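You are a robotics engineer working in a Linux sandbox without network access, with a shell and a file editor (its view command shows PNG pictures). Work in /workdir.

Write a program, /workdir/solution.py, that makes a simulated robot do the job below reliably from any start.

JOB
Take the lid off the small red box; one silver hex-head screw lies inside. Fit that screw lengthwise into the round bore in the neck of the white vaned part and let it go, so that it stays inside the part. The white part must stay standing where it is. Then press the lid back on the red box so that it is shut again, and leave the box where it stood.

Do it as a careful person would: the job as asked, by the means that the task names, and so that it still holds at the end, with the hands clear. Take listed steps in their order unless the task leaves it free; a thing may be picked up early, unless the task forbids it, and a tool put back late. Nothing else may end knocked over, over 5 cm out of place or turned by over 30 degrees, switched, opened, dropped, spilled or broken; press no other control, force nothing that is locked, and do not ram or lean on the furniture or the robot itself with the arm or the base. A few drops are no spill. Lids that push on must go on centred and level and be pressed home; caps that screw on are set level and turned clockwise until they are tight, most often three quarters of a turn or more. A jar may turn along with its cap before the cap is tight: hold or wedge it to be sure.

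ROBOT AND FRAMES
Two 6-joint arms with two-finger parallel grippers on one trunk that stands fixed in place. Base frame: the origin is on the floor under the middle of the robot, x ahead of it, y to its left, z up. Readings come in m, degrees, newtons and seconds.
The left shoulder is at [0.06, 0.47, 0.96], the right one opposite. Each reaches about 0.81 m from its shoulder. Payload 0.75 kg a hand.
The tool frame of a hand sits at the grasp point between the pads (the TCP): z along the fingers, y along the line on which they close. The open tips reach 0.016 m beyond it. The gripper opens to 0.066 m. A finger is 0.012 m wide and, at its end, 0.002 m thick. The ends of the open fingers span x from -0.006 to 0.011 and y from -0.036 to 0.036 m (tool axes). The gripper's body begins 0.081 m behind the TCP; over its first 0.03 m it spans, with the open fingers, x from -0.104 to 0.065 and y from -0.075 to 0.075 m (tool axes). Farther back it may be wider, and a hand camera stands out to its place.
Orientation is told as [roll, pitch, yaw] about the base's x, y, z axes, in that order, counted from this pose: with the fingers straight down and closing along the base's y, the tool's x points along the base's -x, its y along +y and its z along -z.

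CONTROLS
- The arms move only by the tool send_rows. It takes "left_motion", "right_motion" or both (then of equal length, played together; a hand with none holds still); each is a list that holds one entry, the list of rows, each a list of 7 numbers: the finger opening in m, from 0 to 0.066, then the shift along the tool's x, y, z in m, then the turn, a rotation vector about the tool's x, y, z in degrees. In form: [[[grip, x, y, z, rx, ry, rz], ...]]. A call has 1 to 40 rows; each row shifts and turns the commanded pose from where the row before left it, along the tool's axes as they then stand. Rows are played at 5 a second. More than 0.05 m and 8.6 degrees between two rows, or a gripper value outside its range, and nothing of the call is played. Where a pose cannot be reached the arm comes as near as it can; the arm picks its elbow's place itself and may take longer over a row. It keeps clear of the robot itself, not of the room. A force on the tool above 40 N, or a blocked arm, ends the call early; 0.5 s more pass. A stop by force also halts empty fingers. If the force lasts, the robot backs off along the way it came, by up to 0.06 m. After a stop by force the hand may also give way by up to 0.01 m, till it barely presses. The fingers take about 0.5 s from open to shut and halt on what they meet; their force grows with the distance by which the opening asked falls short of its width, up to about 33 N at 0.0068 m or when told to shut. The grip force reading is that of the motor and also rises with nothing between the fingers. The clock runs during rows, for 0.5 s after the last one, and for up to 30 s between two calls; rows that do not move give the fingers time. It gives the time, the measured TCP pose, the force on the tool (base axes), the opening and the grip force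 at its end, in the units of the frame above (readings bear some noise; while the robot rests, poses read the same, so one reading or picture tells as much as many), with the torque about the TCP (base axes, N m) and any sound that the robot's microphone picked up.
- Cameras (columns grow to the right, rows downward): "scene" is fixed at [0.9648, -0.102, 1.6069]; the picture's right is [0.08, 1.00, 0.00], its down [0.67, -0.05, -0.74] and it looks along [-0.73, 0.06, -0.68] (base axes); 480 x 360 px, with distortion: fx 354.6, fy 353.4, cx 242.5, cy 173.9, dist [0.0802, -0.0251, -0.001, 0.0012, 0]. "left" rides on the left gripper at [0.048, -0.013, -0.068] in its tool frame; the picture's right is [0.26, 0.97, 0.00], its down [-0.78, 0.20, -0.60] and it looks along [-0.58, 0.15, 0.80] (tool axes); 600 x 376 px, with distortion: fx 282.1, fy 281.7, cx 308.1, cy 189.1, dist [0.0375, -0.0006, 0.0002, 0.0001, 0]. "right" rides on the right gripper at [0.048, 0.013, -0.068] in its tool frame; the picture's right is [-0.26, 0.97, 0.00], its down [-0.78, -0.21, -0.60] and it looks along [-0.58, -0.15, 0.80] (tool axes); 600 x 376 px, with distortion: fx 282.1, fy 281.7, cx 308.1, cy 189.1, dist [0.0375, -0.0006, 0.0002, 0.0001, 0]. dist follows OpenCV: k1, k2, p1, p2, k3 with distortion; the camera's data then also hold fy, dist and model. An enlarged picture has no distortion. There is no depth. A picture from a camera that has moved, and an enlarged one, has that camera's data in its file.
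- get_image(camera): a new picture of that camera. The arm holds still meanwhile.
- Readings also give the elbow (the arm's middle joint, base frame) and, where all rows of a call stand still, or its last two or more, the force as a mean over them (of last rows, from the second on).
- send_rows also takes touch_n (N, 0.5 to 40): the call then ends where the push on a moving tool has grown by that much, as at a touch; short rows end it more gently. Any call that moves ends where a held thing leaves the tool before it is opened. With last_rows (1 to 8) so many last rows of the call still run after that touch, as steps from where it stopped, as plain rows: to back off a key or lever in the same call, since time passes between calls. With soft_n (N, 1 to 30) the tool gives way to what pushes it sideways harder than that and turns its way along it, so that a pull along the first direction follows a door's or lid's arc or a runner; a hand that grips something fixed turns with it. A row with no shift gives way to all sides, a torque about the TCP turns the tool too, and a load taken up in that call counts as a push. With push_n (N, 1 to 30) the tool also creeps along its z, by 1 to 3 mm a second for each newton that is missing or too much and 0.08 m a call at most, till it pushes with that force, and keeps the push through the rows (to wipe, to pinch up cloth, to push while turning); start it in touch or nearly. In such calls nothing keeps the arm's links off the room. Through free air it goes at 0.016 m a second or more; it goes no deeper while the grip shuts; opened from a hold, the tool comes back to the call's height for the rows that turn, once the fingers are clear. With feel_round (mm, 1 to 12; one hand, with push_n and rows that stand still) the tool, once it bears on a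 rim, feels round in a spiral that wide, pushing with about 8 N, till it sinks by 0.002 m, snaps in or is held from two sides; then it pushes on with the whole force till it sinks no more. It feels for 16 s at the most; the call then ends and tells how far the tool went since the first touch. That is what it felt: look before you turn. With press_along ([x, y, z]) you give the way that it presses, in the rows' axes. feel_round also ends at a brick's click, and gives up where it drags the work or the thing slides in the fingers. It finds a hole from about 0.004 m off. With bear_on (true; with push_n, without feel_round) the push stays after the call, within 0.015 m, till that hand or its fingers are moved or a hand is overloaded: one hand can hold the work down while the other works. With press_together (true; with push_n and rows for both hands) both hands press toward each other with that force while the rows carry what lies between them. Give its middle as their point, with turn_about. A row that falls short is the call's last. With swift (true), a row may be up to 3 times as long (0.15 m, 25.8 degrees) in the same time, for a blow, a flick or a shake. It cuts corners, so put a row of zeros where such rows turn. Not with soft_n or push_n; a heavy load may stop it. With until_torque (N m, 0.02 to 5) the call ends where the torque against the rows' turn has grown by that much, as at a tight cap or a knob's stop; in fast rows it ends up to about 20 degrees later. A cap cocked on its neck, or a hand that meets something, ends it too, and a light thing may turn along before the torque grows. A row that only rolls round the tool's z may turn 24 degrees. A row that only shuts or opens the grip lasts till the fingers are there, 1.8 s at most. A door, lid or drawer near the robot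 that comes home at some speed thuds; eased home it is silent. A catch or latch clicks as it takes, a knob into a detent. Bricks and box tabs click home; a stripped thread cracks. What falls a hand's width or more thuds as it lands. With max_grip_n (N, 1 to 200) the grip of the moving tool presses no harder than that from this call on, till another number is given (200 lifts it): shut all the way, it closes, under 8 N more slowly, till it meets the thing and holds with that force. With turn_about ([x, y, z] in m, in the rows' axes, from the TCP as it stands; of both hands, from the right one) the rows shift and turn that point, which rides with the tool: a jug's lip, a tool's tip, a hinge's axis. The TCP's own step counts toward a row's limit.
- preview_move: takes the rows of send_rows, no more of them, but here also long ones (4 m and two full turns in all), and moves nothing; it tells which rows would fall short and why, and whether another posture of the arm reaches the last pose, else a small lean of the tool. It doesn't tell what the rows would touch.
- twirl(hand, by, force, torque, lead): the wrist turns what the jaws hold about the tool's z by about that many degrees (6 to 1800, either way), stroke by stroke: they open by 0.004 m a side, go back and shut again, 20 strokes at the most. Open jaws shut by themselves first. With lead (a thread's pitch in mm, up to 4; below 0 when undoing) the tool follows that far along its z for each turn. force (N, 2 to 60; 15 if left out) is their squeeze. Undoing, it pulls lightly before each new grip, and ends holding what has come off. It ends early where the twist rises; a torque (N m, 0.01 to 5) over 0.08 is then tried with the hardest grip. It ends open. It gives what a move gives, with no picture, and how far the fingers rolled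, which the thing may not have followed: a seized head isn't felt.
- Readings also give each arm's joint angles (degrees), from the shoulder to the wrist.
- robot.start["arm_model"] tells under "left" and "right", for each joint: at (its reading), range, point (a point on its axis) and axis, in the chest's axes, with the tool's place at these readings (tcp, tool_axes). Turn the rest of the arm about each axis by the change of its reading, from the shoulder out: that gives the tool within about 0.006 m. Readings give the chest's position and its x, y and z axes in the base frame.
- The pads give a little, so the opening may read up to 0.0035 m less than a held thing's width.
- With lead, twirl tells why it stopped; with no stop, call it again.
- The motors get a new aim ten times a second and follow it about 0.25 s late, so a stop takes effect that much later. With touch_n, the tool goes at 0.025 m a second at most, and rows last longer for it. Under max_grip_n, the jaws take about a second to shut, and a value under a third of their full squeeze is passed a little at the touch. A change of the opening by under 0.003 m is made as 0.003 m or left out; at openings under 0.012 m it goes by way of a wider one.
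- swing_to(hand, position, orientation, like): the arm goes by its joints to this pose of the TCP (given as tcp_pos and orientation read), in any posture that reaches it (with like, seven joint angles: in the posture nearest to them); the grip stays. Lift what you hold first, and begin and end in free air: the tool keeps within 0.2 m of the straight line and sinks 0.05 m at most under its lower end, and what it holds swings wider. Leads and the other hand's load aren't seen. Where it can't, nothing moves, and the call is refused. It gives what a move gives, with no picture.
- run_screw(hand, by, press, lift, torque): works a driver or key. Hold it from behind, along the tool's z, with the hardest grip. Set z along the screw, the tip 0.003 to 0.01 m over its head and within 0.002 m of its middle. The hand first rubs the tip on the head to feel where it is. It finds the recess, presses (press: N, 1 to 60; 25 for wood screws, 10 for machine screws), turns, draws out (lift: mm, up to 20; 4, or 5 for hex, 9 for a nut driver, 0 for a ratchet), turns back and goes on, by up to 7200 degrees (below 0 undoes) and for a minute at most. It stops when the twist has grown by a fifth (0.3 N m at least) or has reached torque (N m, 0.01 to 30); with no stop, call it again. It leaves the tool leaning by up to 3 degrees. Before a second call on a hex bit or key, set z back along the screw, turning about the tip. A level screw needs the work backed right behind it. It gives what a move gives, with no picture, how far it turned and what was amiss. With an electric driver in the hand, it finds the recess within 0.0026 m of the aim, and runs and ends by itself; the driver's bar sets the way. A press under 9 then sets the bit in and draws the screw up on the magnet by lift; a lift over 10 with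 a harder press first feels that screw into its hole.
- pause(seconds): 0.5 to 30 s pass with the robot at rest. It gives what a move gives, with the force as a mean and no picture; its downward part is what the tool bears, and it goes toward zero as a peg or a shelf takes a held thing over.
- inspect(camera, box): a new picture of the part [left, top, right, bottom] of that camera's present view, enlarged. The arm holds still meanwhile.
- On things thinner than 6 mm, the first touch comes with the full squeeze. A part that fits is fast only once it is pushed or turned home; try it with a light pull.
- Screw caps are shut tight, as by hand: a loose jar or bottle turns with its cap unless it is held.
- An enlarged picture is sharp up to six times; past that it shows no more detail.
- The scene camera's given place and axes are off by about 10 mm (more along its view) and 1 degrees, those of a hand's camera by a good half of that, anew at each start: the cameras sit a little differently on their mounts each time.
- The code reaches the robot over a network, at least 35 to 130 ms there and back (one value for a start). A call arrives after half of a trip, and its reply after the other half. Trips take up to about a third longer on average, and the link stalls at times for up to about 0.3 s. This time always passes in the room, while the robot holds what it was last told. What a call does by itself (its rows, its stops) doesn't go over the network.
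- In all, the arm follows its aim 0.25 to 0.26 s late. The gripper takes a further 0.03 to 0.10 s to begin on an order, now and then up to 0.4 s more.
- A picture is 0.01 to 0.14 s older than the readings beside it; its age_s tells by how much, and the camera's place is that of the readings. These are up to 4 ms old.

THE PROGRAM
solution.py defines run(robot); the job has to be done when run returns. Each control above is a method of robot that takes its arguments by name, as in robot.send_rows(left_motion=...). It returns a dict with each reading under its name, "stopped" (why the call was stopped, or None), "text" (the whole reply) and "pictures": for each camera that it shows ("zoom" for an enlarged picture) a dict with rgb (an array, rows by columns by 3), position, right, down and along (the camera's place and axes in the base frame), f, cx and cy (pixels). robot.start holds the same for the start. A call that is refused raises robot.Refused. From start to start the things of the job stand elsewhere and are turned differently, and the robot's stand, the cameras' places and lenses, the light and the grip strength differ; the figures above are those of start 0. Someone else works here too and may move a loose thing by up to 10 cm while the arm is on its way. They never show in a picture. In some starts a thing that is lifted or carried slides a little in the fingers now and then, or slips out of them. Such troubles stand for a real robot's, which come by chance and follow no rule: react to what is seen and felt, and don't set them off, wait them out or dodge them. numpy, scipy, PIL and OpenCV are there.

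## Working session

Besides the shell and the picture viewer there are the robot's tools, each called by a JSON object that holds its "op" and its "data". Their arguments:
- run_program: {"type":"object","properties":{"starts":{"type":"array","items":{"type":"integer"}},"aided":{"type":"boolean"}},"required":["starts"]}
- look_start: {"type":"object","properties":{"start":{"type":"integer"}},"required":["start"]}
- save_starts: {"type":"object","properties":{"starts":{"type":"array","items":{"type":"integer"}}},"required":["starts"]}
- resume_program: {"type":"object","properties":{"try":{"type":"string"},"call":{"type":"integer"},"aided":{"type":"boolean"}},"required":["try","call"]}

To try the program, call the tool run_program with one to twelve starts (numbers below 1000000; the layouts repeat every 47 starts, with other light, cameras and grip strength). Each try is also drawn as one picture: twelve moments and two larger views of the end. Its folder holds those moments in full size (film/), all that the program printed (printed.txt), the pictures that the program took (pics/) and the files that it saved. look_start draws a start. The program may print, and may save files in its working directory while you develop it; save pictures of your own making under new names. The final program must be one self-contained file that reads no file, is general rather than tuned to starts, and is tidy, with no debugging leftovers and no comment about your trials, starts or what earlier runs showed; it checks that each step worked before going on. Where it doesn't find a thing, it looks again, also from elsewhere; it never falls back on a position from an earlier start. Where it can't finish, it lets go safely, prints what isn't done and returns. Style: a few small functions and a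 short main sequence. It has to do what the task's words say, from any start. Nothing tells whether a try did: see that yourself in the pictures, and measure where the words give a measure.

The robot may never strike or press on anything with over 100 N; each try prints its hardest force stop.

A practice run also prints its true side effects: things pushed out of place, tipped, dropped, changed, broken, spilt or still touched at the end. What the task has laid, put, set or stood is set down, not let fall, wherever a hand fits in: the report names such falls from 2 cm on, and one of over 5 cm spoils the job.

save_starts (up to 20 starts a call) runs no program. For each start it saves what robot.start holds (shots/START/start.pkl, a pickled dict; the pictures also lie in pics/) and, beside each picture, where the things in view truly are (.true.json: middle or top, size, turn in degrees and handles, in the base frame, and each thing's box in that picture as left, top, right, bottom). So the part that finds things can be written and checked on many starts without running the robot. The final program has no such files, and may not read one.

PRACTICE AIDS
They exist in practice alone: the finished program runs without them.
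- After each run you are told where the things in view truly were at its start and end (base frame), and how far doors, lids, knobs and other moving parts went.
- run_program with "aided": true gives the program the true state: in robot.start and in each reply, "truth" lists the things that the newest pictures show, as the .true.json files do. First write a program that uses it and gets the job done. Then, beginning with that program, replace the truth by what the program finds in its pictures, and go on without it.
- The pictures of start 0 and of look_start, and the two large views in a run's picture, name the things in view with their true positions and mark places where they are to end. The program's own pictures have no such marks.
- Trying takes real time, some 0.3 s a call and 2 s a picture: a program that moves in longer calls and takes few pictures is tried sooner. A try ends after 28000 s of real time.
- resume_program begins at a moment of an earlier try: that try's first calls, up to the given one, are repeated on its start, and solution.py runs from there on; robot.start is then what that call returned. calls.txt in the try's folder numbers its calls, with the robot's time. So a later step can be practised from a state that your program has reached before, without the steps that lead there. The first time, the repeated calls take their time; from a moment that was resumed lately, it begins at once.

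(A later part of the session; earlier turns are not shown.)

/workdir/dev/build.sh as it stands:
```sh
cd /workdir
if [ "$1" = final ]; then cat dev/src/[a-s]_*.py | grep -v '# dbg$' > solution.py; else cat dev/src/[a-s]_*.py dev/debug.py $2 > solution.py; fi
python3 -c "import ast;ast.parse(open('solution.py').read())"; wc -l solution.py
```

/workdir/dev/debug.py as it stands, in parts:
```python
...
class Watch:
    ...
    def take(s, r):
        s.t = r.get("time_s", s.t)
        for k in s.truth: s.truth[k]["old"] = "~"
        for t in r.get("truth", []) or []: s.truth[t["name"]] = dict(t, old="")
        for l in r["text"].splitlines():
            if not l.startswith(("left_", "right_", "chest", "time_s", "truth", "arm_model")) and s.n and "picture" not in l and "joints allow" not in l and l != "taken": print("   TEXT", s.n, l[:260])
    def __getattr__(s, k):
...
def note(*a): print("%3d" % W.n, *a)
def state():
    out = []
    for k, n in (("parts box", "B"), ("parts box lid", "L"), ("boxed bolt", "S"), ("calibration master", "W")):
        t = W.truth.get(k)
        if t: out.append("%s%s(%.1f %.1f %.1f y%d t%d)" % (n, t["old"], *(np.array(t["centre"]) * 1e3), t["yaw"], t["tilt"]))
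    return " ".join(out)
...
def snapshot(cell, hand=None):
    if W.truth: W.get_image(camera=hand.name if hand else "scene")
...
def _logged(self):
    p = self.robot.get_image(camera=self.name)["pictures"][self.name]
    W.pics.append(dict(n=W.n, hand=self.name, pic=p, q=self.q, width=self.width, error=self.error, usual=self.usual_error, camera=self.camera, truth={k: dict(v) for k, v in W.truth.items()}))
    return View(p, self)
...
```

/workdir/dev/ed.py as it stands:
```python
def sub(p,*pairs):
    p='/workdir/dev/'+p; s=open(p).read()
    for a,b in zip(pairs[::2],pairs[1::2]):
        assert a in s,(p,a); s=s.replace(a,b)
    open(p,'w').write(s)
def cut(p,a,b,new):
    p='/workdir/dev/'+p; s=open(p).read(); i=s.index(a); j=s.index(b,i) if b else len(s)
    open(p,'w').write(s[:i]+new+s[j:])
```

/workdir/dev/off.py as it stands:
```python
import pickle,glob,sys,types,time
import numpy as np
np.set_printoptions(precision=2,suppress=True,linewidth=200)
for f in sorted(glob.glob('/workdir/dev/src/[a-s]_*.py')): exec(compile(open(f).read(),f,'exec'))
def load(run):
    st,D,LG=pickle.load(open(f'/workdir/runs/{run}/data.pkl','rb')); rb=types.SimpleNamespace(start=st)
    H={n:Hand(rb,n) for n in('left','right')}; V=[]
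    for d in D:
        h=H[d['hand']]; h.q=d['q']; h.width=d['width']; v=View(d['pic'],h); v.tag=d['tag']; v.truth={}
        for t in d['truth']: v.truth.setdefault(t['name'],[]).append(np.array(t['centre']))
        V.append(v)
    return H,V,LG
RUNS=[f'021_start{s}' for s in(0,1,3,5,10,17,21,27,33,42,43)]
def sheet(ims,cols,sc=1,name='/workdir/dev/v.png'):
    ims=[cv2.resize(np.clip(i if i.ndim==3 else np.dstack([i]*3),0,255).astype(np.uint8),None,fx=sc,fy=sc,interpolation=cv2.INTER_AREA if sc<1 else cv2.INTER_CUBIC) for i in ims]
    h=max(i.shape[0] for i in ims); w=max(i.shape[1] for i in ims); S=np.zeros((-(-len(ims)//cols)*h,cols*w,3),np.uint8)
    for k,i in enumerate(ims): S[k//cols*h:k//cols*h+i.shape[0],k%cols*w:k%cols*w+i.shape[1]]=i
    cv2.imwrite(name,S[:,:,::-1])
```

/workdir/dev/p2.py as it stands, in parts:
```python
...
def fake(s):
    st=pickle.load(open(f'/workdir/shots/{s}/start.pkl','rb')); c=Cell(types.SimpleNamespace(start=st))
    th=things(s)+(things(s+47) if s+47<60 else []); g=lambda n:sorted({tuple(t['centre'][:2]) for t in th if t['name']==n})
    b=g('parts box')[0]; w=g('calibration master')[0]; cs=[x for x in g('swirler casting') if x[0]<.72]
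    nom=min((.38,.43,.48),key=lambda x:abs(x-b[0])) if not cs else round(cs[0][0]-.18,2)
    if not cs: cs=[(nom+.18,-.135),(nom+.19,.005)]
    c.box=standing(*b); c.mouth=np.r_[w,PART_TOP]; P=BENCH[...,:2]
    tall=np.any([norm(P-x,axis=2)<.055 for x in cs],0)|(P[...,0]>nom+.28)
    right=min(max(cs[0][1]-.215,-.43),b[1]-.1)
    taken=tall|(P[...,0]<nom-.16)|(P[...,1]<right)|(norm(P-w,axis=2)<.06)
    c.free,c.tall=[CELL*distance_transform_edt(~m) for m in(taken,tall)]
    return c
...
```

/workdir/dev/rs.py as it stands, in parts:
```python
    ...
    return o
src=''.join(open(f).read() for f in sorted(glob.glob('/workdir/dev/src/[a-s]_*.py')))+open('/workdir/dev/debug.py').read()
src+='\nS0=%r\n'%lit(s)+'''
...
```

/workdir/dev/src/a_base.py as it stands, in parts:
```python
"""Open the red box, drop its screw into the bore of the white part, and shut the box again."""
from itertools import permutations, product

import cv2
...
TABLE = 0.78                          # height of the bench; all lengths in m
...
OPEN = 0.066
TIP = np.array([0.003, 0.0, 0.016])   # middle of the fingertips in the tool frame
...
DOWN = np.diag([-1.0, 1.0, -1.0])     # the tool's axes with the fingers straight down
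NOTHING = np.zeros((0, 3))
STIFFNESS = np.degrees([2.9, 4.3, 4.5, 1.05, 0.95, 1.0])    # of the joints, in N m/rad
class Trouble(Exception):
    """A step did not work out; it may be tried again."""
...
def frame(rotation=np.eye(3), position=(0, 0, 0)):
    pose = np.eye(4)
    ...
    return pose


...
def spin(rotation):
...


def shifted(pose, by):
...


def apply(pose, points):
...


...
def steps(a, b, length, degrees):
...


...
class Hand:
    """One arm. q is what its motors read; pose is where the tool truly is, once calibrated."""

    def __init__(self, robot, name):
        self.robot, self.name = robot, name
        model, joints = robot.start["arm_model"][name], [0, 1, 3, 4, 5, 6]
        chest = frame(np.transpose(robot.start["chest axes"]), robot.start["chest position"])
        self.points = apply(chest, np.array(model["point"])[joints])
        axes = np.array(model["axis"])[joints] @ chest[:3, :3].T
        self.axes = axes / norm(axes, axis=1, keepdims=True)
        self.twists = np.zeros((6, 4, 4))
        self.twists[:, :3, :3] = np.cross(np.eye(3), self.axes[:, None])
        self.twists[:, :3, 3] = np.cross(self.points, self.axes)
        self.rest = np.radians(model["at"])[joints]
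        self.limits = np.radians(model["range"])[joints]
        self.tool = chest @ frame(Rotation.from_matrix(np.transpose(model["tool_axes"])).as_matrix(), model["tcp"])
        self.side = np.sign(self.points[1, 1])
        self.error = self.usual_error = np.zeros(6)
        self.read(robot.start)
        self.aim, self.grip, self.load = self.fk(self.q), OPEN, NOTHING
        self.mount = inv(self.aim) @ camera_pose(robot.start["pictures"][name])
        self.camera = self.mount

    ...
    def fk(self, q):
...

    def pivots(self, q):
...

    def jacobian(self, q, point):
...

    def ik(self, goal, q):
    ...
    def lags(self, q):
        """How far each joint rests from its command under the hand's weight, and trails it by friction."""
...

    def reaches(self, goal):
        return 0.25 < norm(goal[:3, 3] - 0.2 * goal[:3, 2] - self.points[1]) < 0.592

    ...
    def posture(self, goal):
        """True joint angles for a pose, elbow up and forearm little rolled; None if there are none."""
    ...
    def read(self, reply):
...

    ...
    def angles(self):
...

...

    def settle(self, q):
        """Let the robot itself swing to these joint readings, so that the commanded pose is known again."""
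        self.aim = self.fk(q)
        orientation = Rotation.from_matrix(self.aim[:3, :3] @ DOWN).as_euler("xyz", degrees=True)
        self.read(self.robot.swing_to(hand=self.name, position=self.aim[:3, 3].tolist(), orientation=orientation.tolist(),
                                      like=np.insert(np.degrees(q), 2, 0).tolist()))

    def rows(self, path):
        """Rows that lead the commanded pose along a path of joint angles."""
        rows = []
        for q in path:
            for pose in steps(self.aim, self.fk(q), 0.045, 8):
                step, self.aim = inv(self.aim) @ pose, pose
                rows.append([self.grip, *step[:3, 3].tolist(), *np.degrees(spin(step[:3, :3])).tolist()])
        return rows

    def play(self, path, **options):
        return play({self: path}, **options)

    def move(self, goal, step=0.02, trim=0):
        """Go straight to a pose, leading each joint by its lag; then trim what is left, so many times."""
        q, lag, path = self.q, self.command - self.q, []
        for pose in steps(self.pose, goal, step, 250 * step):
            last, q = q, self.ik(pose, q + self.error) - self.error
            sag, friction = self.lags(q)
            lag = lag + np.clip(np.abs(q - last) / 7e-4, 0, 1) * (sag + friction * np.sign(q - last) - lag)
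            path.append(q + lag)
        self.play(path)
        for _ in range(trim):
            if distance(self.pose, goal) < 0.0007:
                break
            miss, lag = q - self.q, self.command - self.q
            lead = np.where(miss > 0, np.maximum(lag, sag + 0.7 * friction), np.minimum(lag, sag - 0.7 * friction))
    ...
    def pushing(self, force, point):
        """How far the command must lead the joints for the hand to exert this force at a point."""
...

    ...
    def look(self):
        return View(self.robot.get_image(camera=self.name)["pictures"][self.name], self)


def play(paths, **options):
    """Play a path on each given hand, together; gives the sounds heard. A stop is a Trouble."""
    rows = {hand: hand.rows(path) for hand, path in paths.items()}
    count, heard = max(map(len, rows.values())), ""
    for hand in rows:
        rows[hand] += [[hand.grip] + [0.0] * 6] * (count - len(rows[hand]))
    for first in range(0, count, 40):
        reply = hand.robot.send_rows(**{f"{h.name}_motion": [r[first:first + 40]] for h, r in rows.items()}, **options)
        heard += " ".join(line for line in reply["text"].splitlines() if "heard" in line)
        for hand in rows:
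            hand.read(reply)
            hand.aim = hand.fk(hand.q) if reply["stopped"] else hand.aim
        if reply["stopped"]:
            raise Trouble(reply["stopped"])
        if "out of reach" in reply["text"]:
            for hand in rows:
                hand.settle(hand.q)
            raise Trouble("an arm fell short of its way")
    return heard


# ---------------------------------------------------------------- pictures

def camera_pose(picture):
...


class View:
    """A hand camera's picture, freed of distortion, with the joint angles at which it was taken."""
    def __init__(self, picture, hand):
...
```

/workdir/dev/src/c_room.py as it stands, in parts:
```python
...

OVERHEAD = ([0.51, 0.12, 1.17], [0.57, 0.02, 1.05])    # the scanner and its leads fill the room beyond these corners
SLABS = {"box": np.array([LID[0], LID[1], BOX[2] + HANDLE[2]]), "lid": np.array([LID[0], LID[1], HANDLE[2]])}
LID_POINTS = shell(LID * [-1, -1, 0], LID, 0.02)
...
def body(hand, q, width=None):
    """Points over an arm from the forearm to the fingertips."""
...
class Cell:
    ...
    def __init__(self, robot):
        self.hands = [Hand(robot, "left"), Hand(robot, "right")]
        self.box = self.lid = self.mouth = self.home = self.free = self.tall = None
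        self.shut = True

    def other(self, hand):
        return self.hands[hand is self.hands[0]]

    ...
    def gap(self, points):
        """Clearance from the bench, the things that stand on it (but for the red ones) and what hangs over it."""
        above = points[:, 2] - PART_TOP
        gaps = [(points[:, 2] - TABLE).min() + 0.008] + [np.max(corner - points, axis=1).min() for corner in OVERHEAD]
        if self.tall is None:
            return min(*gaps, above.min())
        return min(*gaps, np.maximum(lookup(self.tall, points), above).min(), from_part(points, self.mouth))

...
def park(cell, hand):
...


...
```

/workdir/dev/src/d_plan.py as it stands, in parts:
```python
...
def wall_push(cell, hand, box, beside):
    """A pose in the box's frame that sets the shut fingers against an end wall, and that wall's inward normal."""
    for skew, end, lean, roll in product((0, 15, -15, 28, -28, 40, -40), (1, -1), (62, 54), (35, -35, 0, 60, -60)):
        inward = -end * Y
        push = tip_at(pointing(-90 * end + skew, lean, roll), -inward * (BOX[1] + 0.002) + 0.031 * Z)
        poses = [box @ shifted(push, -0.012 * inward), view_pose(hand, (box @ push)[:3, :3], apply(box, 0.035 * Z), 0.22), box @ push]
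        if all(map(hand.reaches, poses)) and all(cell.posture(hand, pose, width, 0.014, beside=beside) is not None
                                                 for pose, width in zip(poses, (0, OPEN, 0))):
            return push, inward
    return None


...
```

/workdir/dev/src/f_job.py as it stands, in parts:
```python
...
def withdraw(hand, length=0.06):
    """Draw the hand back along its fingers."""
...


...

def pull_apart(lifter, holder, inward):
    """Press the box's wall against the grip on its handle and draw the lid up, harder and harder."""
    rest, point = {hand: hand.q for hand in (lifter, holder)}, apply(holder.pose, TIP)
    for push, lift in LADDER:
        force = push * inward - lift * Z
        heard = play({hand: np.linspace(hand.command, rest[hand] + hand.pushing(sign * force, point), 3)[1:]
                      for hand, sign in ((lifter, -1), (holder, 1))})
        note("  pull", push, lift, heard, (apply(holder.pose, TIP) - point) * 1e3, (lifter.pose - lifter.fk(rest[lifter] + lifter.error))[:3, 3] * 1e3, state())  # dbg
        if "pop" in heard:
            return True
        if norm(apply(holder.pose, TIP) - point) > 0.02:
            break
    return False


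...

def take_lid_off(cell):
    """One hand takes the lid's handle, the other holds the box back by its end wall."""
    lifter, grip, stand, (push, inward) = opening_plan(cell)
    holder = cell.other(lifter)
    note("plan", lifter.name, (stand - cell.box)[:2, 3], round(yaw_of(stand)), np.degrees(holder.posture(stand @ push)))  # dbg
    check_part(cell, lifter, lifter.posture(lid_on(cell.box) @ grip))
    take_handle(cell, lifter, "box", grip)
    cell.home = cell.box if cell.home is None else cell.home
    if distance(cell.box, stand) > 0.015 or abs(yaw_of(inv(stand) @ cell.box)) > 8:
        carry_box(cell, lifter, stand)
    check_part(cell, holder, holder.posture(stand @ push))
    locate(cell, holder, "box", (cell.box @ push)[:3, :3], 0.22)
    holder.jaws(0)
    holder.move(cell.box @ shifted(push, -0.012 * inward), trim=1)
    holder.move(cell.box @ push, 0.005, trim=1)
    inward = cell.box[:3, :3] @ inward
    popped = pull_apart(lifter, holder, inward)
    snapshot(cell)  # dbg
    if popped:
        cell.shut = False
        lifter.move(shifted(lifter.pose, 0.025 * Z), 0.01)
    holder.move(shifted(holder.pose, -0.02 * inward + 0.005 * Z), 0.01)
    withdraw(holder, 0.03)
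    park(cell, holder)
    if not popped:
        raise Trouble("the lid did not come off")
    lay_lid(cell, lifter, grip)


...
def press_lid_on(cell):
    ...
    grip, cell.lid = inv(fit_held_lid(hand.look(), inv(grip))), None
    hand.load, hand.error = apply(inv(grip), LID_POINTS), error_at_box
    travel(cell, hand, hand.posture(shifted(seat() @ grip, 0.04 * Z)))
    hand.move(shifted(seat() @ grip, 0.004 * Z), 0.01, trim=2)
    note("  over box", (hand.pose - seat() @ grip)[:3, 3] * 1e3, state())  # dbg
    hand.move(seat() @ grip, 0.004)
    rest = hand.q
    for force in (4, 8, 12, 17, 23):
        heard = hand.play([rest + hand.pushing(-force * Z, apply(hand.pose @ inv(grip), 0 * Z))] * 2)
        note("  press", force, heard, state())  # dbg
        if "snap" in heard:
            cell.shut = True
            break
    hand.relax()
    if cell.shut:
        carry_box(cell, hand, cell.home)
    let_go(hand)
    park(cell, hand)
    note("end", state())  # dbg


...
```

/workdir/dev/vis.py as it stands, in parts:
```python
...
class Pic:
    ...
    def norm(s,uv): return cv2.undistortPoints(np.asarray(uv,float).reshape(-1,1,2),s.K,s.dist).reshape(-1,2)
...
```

```bash
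cd /workdir; grep -h "plan" runs/067_start*/printed.txt runs/025_start1/printed.txt | cut -c1-150; cat > /tmp/a.py <<'E'
exec(open('/workdir/dev/p2.py').read().split("if __name__")[0])
import re
for run in ('067_start0','067_start2','067_start3','067_start5','067_start6','025_start1'):
    l=[x for x in open(f'/workdir/runs/{run}/printed.txt') if ' plan ' in x]
    if not l: continue
    l=l[0]; q=np.radians(np.array(re.findall(r'\[([^\]]*)\]',l)[-1].split(),float)); c=fake(int(run.split('start')[1])); h=c.hands[' left ' in l]
    M=inv(h.jacobian(q,h.fk(q)[:3,3]).T)[:3]*(h.lags(q)[1]*STIFFNESS)
    print(run,h.name,np.degrees(q),'wrist',round(norm(h.pivots(q)[0][4]-h.points[1]),3),norm(M,axis=0),round(max(norm(M@s) for s in product((1,-1),repeat=6)),1))
h=c.hands[0]; q=np.radians([77.8,33.2,107.2,46.1,-29.5,-68.4]); p=body(h,q,OPEN)
for z in (0.8,0.82,0.84,0.86): print(z,np.maximum(p[:,0]-0.16,p[:,2]-z).min())
print(p[p[:,2].argmin()], p[p[:,0].argmin()])
E
python3 /tmp/a.py
```

```text
 47 plan left [0. 0.] 0 [ 38.6  46.5  87.5 -86.  -43.5  89.3]
 46 plan left [0. 0.] 0 [ 41.5  50.5  78.9 -89.2 -41.2  96.1]
 47 plan right [-0.1  0.1] -1 [ 56.2  63.9  45.3  41.6  24.  -85.8]
 46 plan left [0. 0.] 1 [ 42.1  53.6  72.3  86.4  41.9 -78.6]
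 45 plan left [0. 0.] 0 [ 28.2  40.7 100.7 -87.2 -50.9  79.8]
 49 plan left [0. 0.] 0 [ 28.2  40.7 100.7 -87.2 -50.9  79.8]
 45 plan right [0. 0.] -1 [ 56.7  40.7 100.6 -13.3 -23.7 -25.7]
067_start0 right [ 38.6  46.5  87.5 -86.  -43.5  89.3] wrist 0.477 [ 1.28 19.25 13.    1.2   0.44  1.24] 31.8
067_start2 right [ 41.5  50.5  78.9 -89.2 -41.2  96.1] wrist 0.503 [ 1.22 21.2  14.41  1.33  0.44  1.37] 35.8
067_start3 left [ 56.2  63.9  45.3  41.6  24.  -85.8] wrist 0.579 [ 1.05 40.11 27.37  2.27  1.3   2.54] 72.1
067_start5 right [ 42.1  53.6  72.3  86.4  41.9 -78.6] wrist 0.522 [ 1.17 23.07 15.79  1.37  0.45  1.42] 39.5
067_start6 right [ 28.2  40.7 100.7 -87.2 -50.9  79.8] wrist 0.43 [ 1.42 16.92 11.4   1.    0.42  1.07] 27.0
025_start1 left [ 56.7  40.7 100.6 -13.3 -23.7 -25.7] wrist 0.431 [ 1.42 17.95 11.41  1.08  0.93  1.  ] 28.0
0.8 0.025903836940698866
0.82 0.01613986536717682
0.84 -0.003860134632823198
0.86 -0.01345342541314043
[0.21 0.01 0.82] [0.07 0.21 1.13]
```

```bash
cd /workdir; cp -r dev/src dev/src_bak1; cat dev/ed.py; python3 - <<'E'
exec(open('/workdir/dev/ed.py').read())
sub('src/a_base.py','''    def __init__(self, robot, name):
        self.robot, self.name = robot, name
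        model, joints = robot.start["arm_model"][name], [0, 1, 3, 4, 5, 6]
        chest = frame(np.transpose(robot.start["chest axes"]), robot.start["chest position"])''',
'''    def __init__(self, name, start, call):
        self.name, self.call = name, call
        model, joints = start["arm_model"][name], [0, 1, 3, 4, 5, 6]
        chest = frame(np.transpose(start["chest axes"]), start["chest position"])''',
'''        self.read(robot.start)
        self.aim, self.grip, self.load = self.fk(self.q), OPEN, NOTHING
        self.mount = inv(self.aim) @ camera_pose(robot.start["pictures"][name])''',
'''        self.read(start)
        self.aim, self.grip, self.load = self.fk(self.q), OPEN, NOTHING
        self.mount = inv(self.aim) @ camera_pose(start["pictures"][name])''',
'''    def reaches(self, goal):
        return 0.25 < norm(goal[:3, 3] - 0.2 * goal[:3, 2] - self.points[1]) < 0.592''',
'''    def reaches(self, goal, stretch=0.592):
        return 0.25 < norm(goal[:3, 3] - 0.2 * goal[:3, 2] - self.points[1]) < stretch''',
'''    def settle(self, q):
        """Let the robot itself swing to these joint readings, so that the commanded pose is known again."""
        self.aim = self.fk(q)
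        orientation = Rotation.from_matrix(self.aim[:3, :3] @ DOWN).as_euler("xyz", degrees=True)
        self.read(self.robot.swing_to(hand=self.name, position=self.aim[:3, 3].tolist(), orientation=orientation.tolist(),
                                      like=np.insert(np.degrees(q), 2, 0).tolist()))
''','''    def settle(self, q):
        """Let the robot itself swing to these joint readings, so that the commanded pose is known again."""
        self.aim = self.fk(q)
        orientation = Rotation.from_matrix(self.aim[:3, :3] @ DOWN).as_euler("xyz", degrees=True)
        self.call("swing_to", hand=self.name, position=self.aim[:3, 3].tolist(), orientation=orientation.tolist(),
                  like=np.insert(np.degrees(q), 2, 0).tolist())
''',
'''    def rows(self, path):
        """Rows that lead the commanded pose along a path of joint angles."""
        rows = []
        for q in path:
            for pose in steps(self.aim, self.fk(q), 0.045, 8):
                step, self.aim = inv(self.aim) @ pose, pose
                rows.append([self.grip, *step[:3, 3].tolist(), *np.degrees(spin(step[:3, :3])).tolist()])
        return rows

    def play(self, path, **options):
        return play({self: path}, **options)
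''','''    def play(self, path, **options):
        """Lead the commanded pose along a path of joint angles."""
        rows = []
        for q in path:
            for pose in steps(self.aim, self.fk(q), 0.045, 8):
                step, self.aim = inv(self.aim) @ pose, pose
                rows.append([self.grip, *step[:3, 3].tolist(), *np.degrees(spin(step[:3, :3])).tolist()])
        for first in range(0, len(rows), 40):
            reply = self.call("send_rows", **{f"{self.name}_motion": [rows[first:first + 40]]}, **options)
            if reply["stopped"]:
                self.aim = self.fk(self.q)
                raise Trouble(reply["stopped"])
            if "out of reach" in reply["text"]:
                self.settle(self.q)
                raise Trouble(f"the {self.name} arm fell short of its way")
''',
'''View(self.robot.get_image(camera=self.name)["pictures"][self.name], self)''','''View(self.call("get_image", camera=self.name)["pictures"][self.name], self)''',
'''from itertools import permutations, product
''','''import re
from itertools import permutations, product
''')
cut('src/a_base.py','def play(paths, **options):','# ---------------------------------------------------------------- pictures','')
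sub('src/c_room.py','''OVERHEAD = ([0.51, 0.12, 1.17], [0.57, 0.02, 1.05])    # the scanner and its leads fill the room beyond these corners
''','''FIXTURES = np.array([[[0.51, 0.12, 1.17], [9, 9, 9]],       # blocks of the room to keep out of: the scanner's leads,
                     [[0.57, 0.02, 1.05], [9, 9, 9]],       # the scanner,
                     [[0.42, -9, 0], [9, -0.40, 9]],        # the side wall of the booth,
                     [[-9, -9, 0], [0.2, 9, 0.83]]])        # and the robot's own stand
''','''        gaps = [(points[:, 2] - TABLE).min() + 0.008] + [np.max(corner - points, axis=1).min() for corner in OVERHEAD]
''','''        gaps = [(points[:, 2] - TABLE).min() + 0.008] + [np.maximum(low - points, points - high).max(1).min() for low, high in FIXTURES]
''','''        self.hands = [Hand(robot, "left"), Hand(robot, "right")]
''','''        self.robot, self.hands = robot, [Hand(name, robot.start, self.call) for name in ("left", "right")]
''','''    def other(self, hand):''','''    def call(self, control, **arguments):
        """Use one of the robot's controls; keep the readings, and note when the lid is heard to pop or snap."""
        try:
            reply = getattr(self.robot, control)(**arguments)
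        except self.robot.Refused as refusal:
            raise Trouble(refusal) from None
        for hand in self.hands:
            if f"{hand.name}_tcp_pos" in reply:
                hand.read(reply)
        for sound in re.findall(r"pop|snap", "".join(re.findall(r"heard:.*", reply["text"]))):
            self.shut = sound == "snap"
        return reply

    def other(self, hand):''')
sub('src/d_plan.py','+ 0.031 * Z)','+ 0.036 * Z)','''        if all(map(hand.reaches, poses)) and all(cell.posture(hand, pose, width, 0.014, beside=beside) is not None
                                                 for pose, width in zip(poses, (0, OPEN, 0))):''','''        if hand.reaches(poses[2], 0.545) and all(cell.posture(hand, pose, width, 0.014, beside=beside) is not None
                                                 for pose, width in zip(poses, (0, OPEN, 0))):''')
cut('src/f_job.py','def pull_apart(','def take_lid_off','''def pry(cell, lifter, holder, inward):
    """With the lid held up by its handle, press fingertips on the wall and slide them up under the rim."""
    apart = lambda: apply(holder.pose, TIP) - apply(lifter.pose, TIP)
    lifter.move(shifted(lifter.pose, 0.003 * Z))
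    start, along = apart(), (holder.aim[:3, :3].T @ inward).tolist()
    a0 = lifter.pose[:3, 3]  # dbg
    note("  pry from", apply(inv(cell.box), apply(holder.pose, TIP)) * 1e3, state())  # dbg
    for force in (4, 6, 7, 8, 8, 8, 9, 9, 10, 10, 11, 12):
        path = [holder.ik(shifted(holder.aim, rise * Z), holder.q) for rise in (0.001, 0.002)]
        holder.play(path, push_n=force, press_along=along)
        note("  pry", force, "rel", (apart() - start) * 1e3, "A", (lifter.pose[:3, 3] - a0) * 1e3, state())  # dbg
        if not cell.shut or norm(apart() - start) > 0.02:
            break
    holder.aim = holder.fk(holder.q + holder.pushing(force * inward, apply(holder.pose, TIP)))


''')
sub('src/f_job.py','''    popped = pull_apart(lifter, holder, inward)
    snapshot(cell)  # dbg
    if popped:
        cell.shut = False
        lifter.move(shifted(lifter.pose, 0.025 * Z), 0.01)
    holder.move(shifted(holder.pose, -0.02 * inward + 0.005 * Z), 0.01)
    withdraw(holder, 0.03)
    park(cell, holder)
    if not popped:
        raise Trouble("the lid did not come off")
''','''    pry(cell, lifter, holder, inward)
    snapshot(cell, holder)  # dbg
    holder.move(shifted(holder.pose, -0.03 * inward), 0.01)
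    note("  backed", state())  # dbg
    if not cell.shut:
        lifter.move(shifted(lifter.pose, 0.02 * Z), 0.005)
    withdraw(holder, 0.02)
    holder.settle(holder.q)
    note("  lifted", state())  # dbg
    park(cell, holder)
    if cell.shut:
        raise Trouble("the lid did not come off")
''','''        heard = hand.play([rest + hand.pushing(-force * Z, apply(hand.pose @ inv(grip), 0 * Z))] * 2)
        note("  press", force, heard, state())  # dbg
        if "snap" in heard:
            cell.shut = True
            break''','''        hand.play([rest + hand.pushing(-force * Z, apply(hand.pose @ inv(grip), 0 * Z))] * 2)
        note("  press", force, state())  # dbg
        if cell.shut:
            break''')
sub('debug.py','p = self.robot.get_image(camera=self.name)["pictures"][self.name]','p = self.call("get_image", camera=self.name)["pictures"][self.name]',
 '"joints allow" not in l and','"joints allow" not in l and "so far" not in l and')
sub('p2.py','types.SimpleNamespace(start=st))','types.SimpleNamespace(start=st))')
E
sed -i 's/H={n:Hand(rb,n) for/H={n:Hand(n,st,None) for/' dev/off.py; grep -n "Hand(" dev/*.py | grep -v "lib\|^dev/[a-e][0-9]" | head; bash dev/pall.sh | cut -c1-210
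```

```text
def sub(p,*pairs):
    p='/workdir/dev/'+p; s=open(p).read()
    for a,b in zip(pairs[::2],pairs[1::2]):
        assert a in s,(p,a); s=s.replace(a,b)
    open(p,'w').write(s)
def cut(p,a,b,new):
    p='/workdir/dev/'+p; s=open(p).read(); i=s.index(a); j=s.index(b,i) if b else len(s)
    open(p,'w').write(s[:i]+new+s[j:])
dev/off.py:7:    H={n:Hand(n,st,None) for n in('left','right')}; V=[]
dev/t_collect.py:4:    hands=[Hand(robot,n) for n in('left','right')]; D=[]; LG=[]
3 [ .48 -.29] [.51 .01] right lean 0 stand [-.09 .06] 0 push (-75, 62) [ 58 57 65 -8 -15 132.] spot [ .12 -.04] 0 r (90, 12) -.008 ins (66, 78) up .014 2.3
7 [ .43 -.25] [ .48 -.02] right lean 12 stand [-.06 .03] 0 push (-75, 62) [ 6 54 71 -67 -15 94.] spot [ .12 -.06] 0 r (90, 12) -.008 ins (67, 78) up .014 1.8
25 [ .38 -.24] [ .41 -.03] right lean 0 stand [-.09 -.03] 0 push (-90, 62) [ 65 57 63 -89 -22 137.] spot [ .12 - ] 0 r (90, 12) -.008 ins (71, 78) up .014 6.7
33 [ .43 -.23] [ .38 - ] the two hands cannot both reach the box 26.6
42 [ .43 -.22] [ .44 -.06] right lean 0 stand [-.03  ] 40 push (-90, 62) [ 7 56 66 83 -18 -132.] spot [ .14 -.04] 10 r (-90, 12) .008 ins (67, 78) up .014 4.0
45 [ .43 -.22] [.4 .03] right lean 0 stand [-.03  ] 40 push (-90, 62) [ 7 56 67 81 -18 -13.] spot [.06 .1 ] 40 r (-90, 12) .008 ins (76, 78) up .014 7.2
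22 [ .43 -.21] [.48 .09] right lean 0 stand [-.03  ] 0 push (-75, 62) [ 57 55 68 -77 -17 128.] spot [ .12 -.02] 0 r (90, 12) -.008 ins (73, 78) up .014 .3
43 [ .43 -.17] [ .4 -.05] the two hands cannot both reach the box 5.6
19 [ .43 -.17] [.48 .05] right lean 0 stand [ .] 20 push (-62, 62) [ 65 5 79 68 -22 -2.] spot [-.1 -.04] 20 r (-90, 12) .014 ins (71, 78) down .024 1.7
12 [ .48 -.15] [.44 .03] right lean 12 stand [-.03 -.03] 20 push (-50, 62) [ 68 57 64 -85 33 139.] spot [.08 .08] 20 r (90, 12) -.014 ins (72, 78) down .024 4.8
34 [ .43 -.14] [.47 .1 ] right lean 12 stand [ .] 0 push (-50, 62) [ 59 46 86 28 -16 12.] spot [- -.14] 0 r (90, 12) -.008 ins (75, 78) up .014 .6
13 [ .43 -.13] [.5 .14] right lean 0 stand [ .] 0 push (-75, 62) [ 48 48 84 -67 -26 86.] spot [- -.14] 0 r (90, 12) -.008 ins (74, 78) up .014 .3
35 [ .43 -.13] [.51 .08] right lean 0 stand [ .] 0 push (-62, 62) [ 53 46 88 -27 -17 57.] spot [- -.14] 0 r (90, 12) -.008 ins (70, 78) up .014 .3
39 [ .38 -.12] [.33 .11] right lean 12 stand [ .03 -.03] 40 push (-90, 62) [ 66 46 87 45 -2 24.] spot [-.1 -.04] 40 r (-90, 12) .008 ins (85, 78) up .014 33.3
26 [ .43 -.12] [.46 .05] right lean 0 stand [-.06  ] 0 push (-62, 62) [ 59 4 10 -7 -22 4.] spot [ .12 -.06] 0 r (90, 12) -.008 ins (72, 78) up .014 3.5
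1 [ .38 -.11] [.43 .13] right lean 0 stand [  -.03] 0 push (-62, 62) [ 59 43 95 -8 -2 41.] spot [- .14] 0 r (90, 12) -.008 ins (78, 78) up .014 1.6
36 [ .48 -.11] [.47 .15] right lean 0 stand [ .] 20 push (-62, 62) [ 57 46 88 41 -2 2.] spot [-.1 -.04] 20 r (90, 12) -.008 ins (77, 78) up .014 1.6
11 [ .43 -.1 ] [.38 .12] right lean 0 stand [ .03 -.03] 20 push (-62, 62) [ 6 48 84 54 -2 -9.] spot [-.1 -.04] 20 r (-90, 12) .008 ins (82, 78) up .014 13.1
44 [ .38 -.1 ] [.39 .06] right lean 12 stand [-.06 -.12] 20 push (-105, 62) [ 63 5 78 -66 -21 114.] spot [.1 .04] 20 r (90, 12) -.008 ins (79, 78) up .014 57.3
8 [ .42 -.1 ] [.5 .15] right lean 0 stand [ .] 0 push (-62, 62) [ 52 41 98 -25 -22 53.] spot [- -.14] 0 r (90, 12) -.008 ins (75, 78) up .014 .3
46 [ .41 -.1 ] [.42 .07] right lean 0 stand [ .] 60 push (-105, 62) [ 67 42 97 48 -27 -69.] spot [-.04 -.1 ] 60 r (-90, 12) .008 ins (76, 78) up .014 19.6
9 [ .48 -.1 ] [.5 .1] right lean 0 stand [ .] 20 push (-62, 62) [ 56 45 9 39 -2 5.] spot [-.1 -.04] 20 r (90, 12) -.008 ins (72, 78) up .014 1.6
20 [ .38 -.1 ] [.38 .1 ] right lean 0 stand [-.03 -.12] 0 push (-75, 62) [ 62 51 76 -54 -15 82.] spot [ .12 -.02] 0 r (90, 12) -.008 ins (81, 78) up .014 41.0
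30 [ .43 -.1 ] [.47 .12] right lean 0 stand [  -.03] 0 push (-50, 62) [ 58 45 9 22 -18 43.] spot [- -.14] 0 r (90, 12) -.008 ins (75, 78) up .014 1.2
15 [ .43 -.09] [.45 .05] there is no bare place for the lid 6.7
17 [ .43 -.09] [.33 .15] right lean 12 stand [-.03 -.03] 0 push (-105, 54) [ 44 52 69 67 5 -163.] spot [ .12 -.06] 0 r (90, 12) -.008 ins (86, 78) up .014 3.6
32 [ .38 -.09] [.33 .17] right lean 0 stand [  -.09] 0 push (-62, 62) [ 61 47 85 -4 -14 63.] spot [ .12 -.06] 0 r (90, 12) -.008 ins (87, 78) up .014 2.7
37 [ .43 -.08] [.45 .11] right lean 0 stand [  -.03] 20 push (-62, 62) [ 62 43 94 47 -25 1.] spot [-.08 .12] -40 r (90, 12) -.008 ins (76, 78) up .014 6.7
40 [ .48 -.07] [.4 .18] right lean 12 stand [-.03 -.03] 0 push (-50, 62) [ 53 43 94 9 -19 28.] spot [- -.14] 0 r (90, 12) -.008 ins (82, 78) up .014 3.0
4 [ .43 -.06] [.49 .24] right lean 0 stand [ .] 0 push (-75, 62) [ 42 41 99 -62 -33 75.] spot [- -.14] 0 .6
16 [ .43 -.06] [.54 .12] right lean 0 stand [ .] 0 push (-62, 62) [ 47 39 104 -3 -27 55.] spot [-.02 -.14] 0 r (90, 12) -.008 ins (71, 78) up .014 .3
21 [ .41 -.05] [.48 .22] right lean 0 stand [ .] 0 push (-62, 62) [ 48 36 109 -25 -29 51.] spot [-.12 - ] 0 .7
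23 [ .45 -.05] [.47 .23] right lean 0 stand [ .] 0 push (-62, 62) [ 44 39 103 -36 -27 59.] spot [-.12 - ] 0 .9
27 [ .55 -.05] [.43 .16] right lean 24 stand [-.03 -.03] 60 push (-90, 62) [ 6 48 83 72 -28 6.] spot [-.04 -.1 ] 60 r (-90, 24) .01 ins (80, 66) up .024 27.7
29 [ .43 -.05] [.52 .12] right lean 0 stand [ .] 0 push (-50, 62) [ 52 37 107 3 -26 58.] spot [- -.14] 0 r (90, 12) -.008 ins (72, 78) up .014 .4
6 [ .43 -.02] [.47 .12] right lean 0 stand [ .] 20 push (-62, 62) [ 56 34 114 24 -32 21.] spot [-.08 -.08] 20 r (90, 12) -.008 ins (76, 78) up .014 2.1
14 [ .43 -.02] [.49 .15] right lean 12 stand [-.03  ] 0 push (-62, 62) [ 46 33 117 -26 -34 49.] spot [- -.14] 0 r (90, 12) -.008 ins (75, 78) up .014 .9
24 [ .43 - ] [.42 .24] left lean 12 stand [ .] 0 push (90, 62) [ 3 41 10 -87 -5 106.] spot [.12 .12] 0 l (-90, 12) .008 ins (7, 78) up .014 .3
10 [.37  ] [.46 .15] left lean 0 stand [ .] 0 push (90, 62) [ 35 35 112 -77 -48 97.] spot [-.04 .22] 0 l (-90, 12) .008 ins (-19, 78) up .014 .5
31 [.48 .03] [.46 .19] left lean 12 stand [ .] 0 push (90, 62) [ 31 48 82 85 5 -61.] spot [.1 .24] 0 l (-90, 12) .008 ins (-15, 78) up .014 .6
28 [.43 .04] [.49 .27] left lean 0 stand [ .] 0 push (90, 62) [ 35 43 94 -86 -47 11.] spot [-.04 .14] 0 l (-90, 12) .008 ins (-5, 78) up .014 .3
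41 [.43 .05] [.35 .19] left lean 0 stand [ .] 0 push (90, 62) [ 36 44 91 -87 -45 113.] spot [.06 .14] 0 l (-90, 12) .008 ins (-4, 78) up .014 .3
18 [.43 .06] [.42 .2 ] left lean 0 stand [ .] 0 push (90, 62) [ 37 45 9 -87 -45 113.] spot [.1 .22] 0 l (0, 0) -.006 ins (-17, 90) up .014 .6
0 [.43 .07] [.37 .33] left lean 0 stand [ .] 0 push (90, 62) [ 38 46 87 -87 -44 115.] spot [.02 .14] 0 l (-90, 12) .008 ins (35, 78) up .014 .3
38 [.38 .08] [.43 .38] left lean 0 stand [ .] 0 push (90, 62) [ 43 42 97 -78 -41 107.] spot [.12 .06] 0 l (90, 12) -.008 ins (27, 78) up .014 .3
2 [.43 .11] [.47 .25] left lean 0 stand [ .] 0 push (90, 62) [ 42 5 79 -89 -41 121.] spot [-.08 -.14] 0 l (90, 12) -.008 ins (-8, 78) up .014 .3
5 [.43 .12] [.38 .31] left lean 0 stand [ .] 0 push (90, 62) [ 42 5 78 -9 -41 122.] spot [-.06 -.14] 0 l (90, 12) -.008 ins (33, 78) up .014 .3
```

```bash
cd /workdir; python3 - <<'E'
exec(open('/workdir/dev/ed.py').read())
sub('src/d_plan.py','hand.reaches(poses[2], 0.545)','hand.reaches(poses[2], 0.56)')
E
bash dev/build.sh
```

```text
1237 solution.py
```

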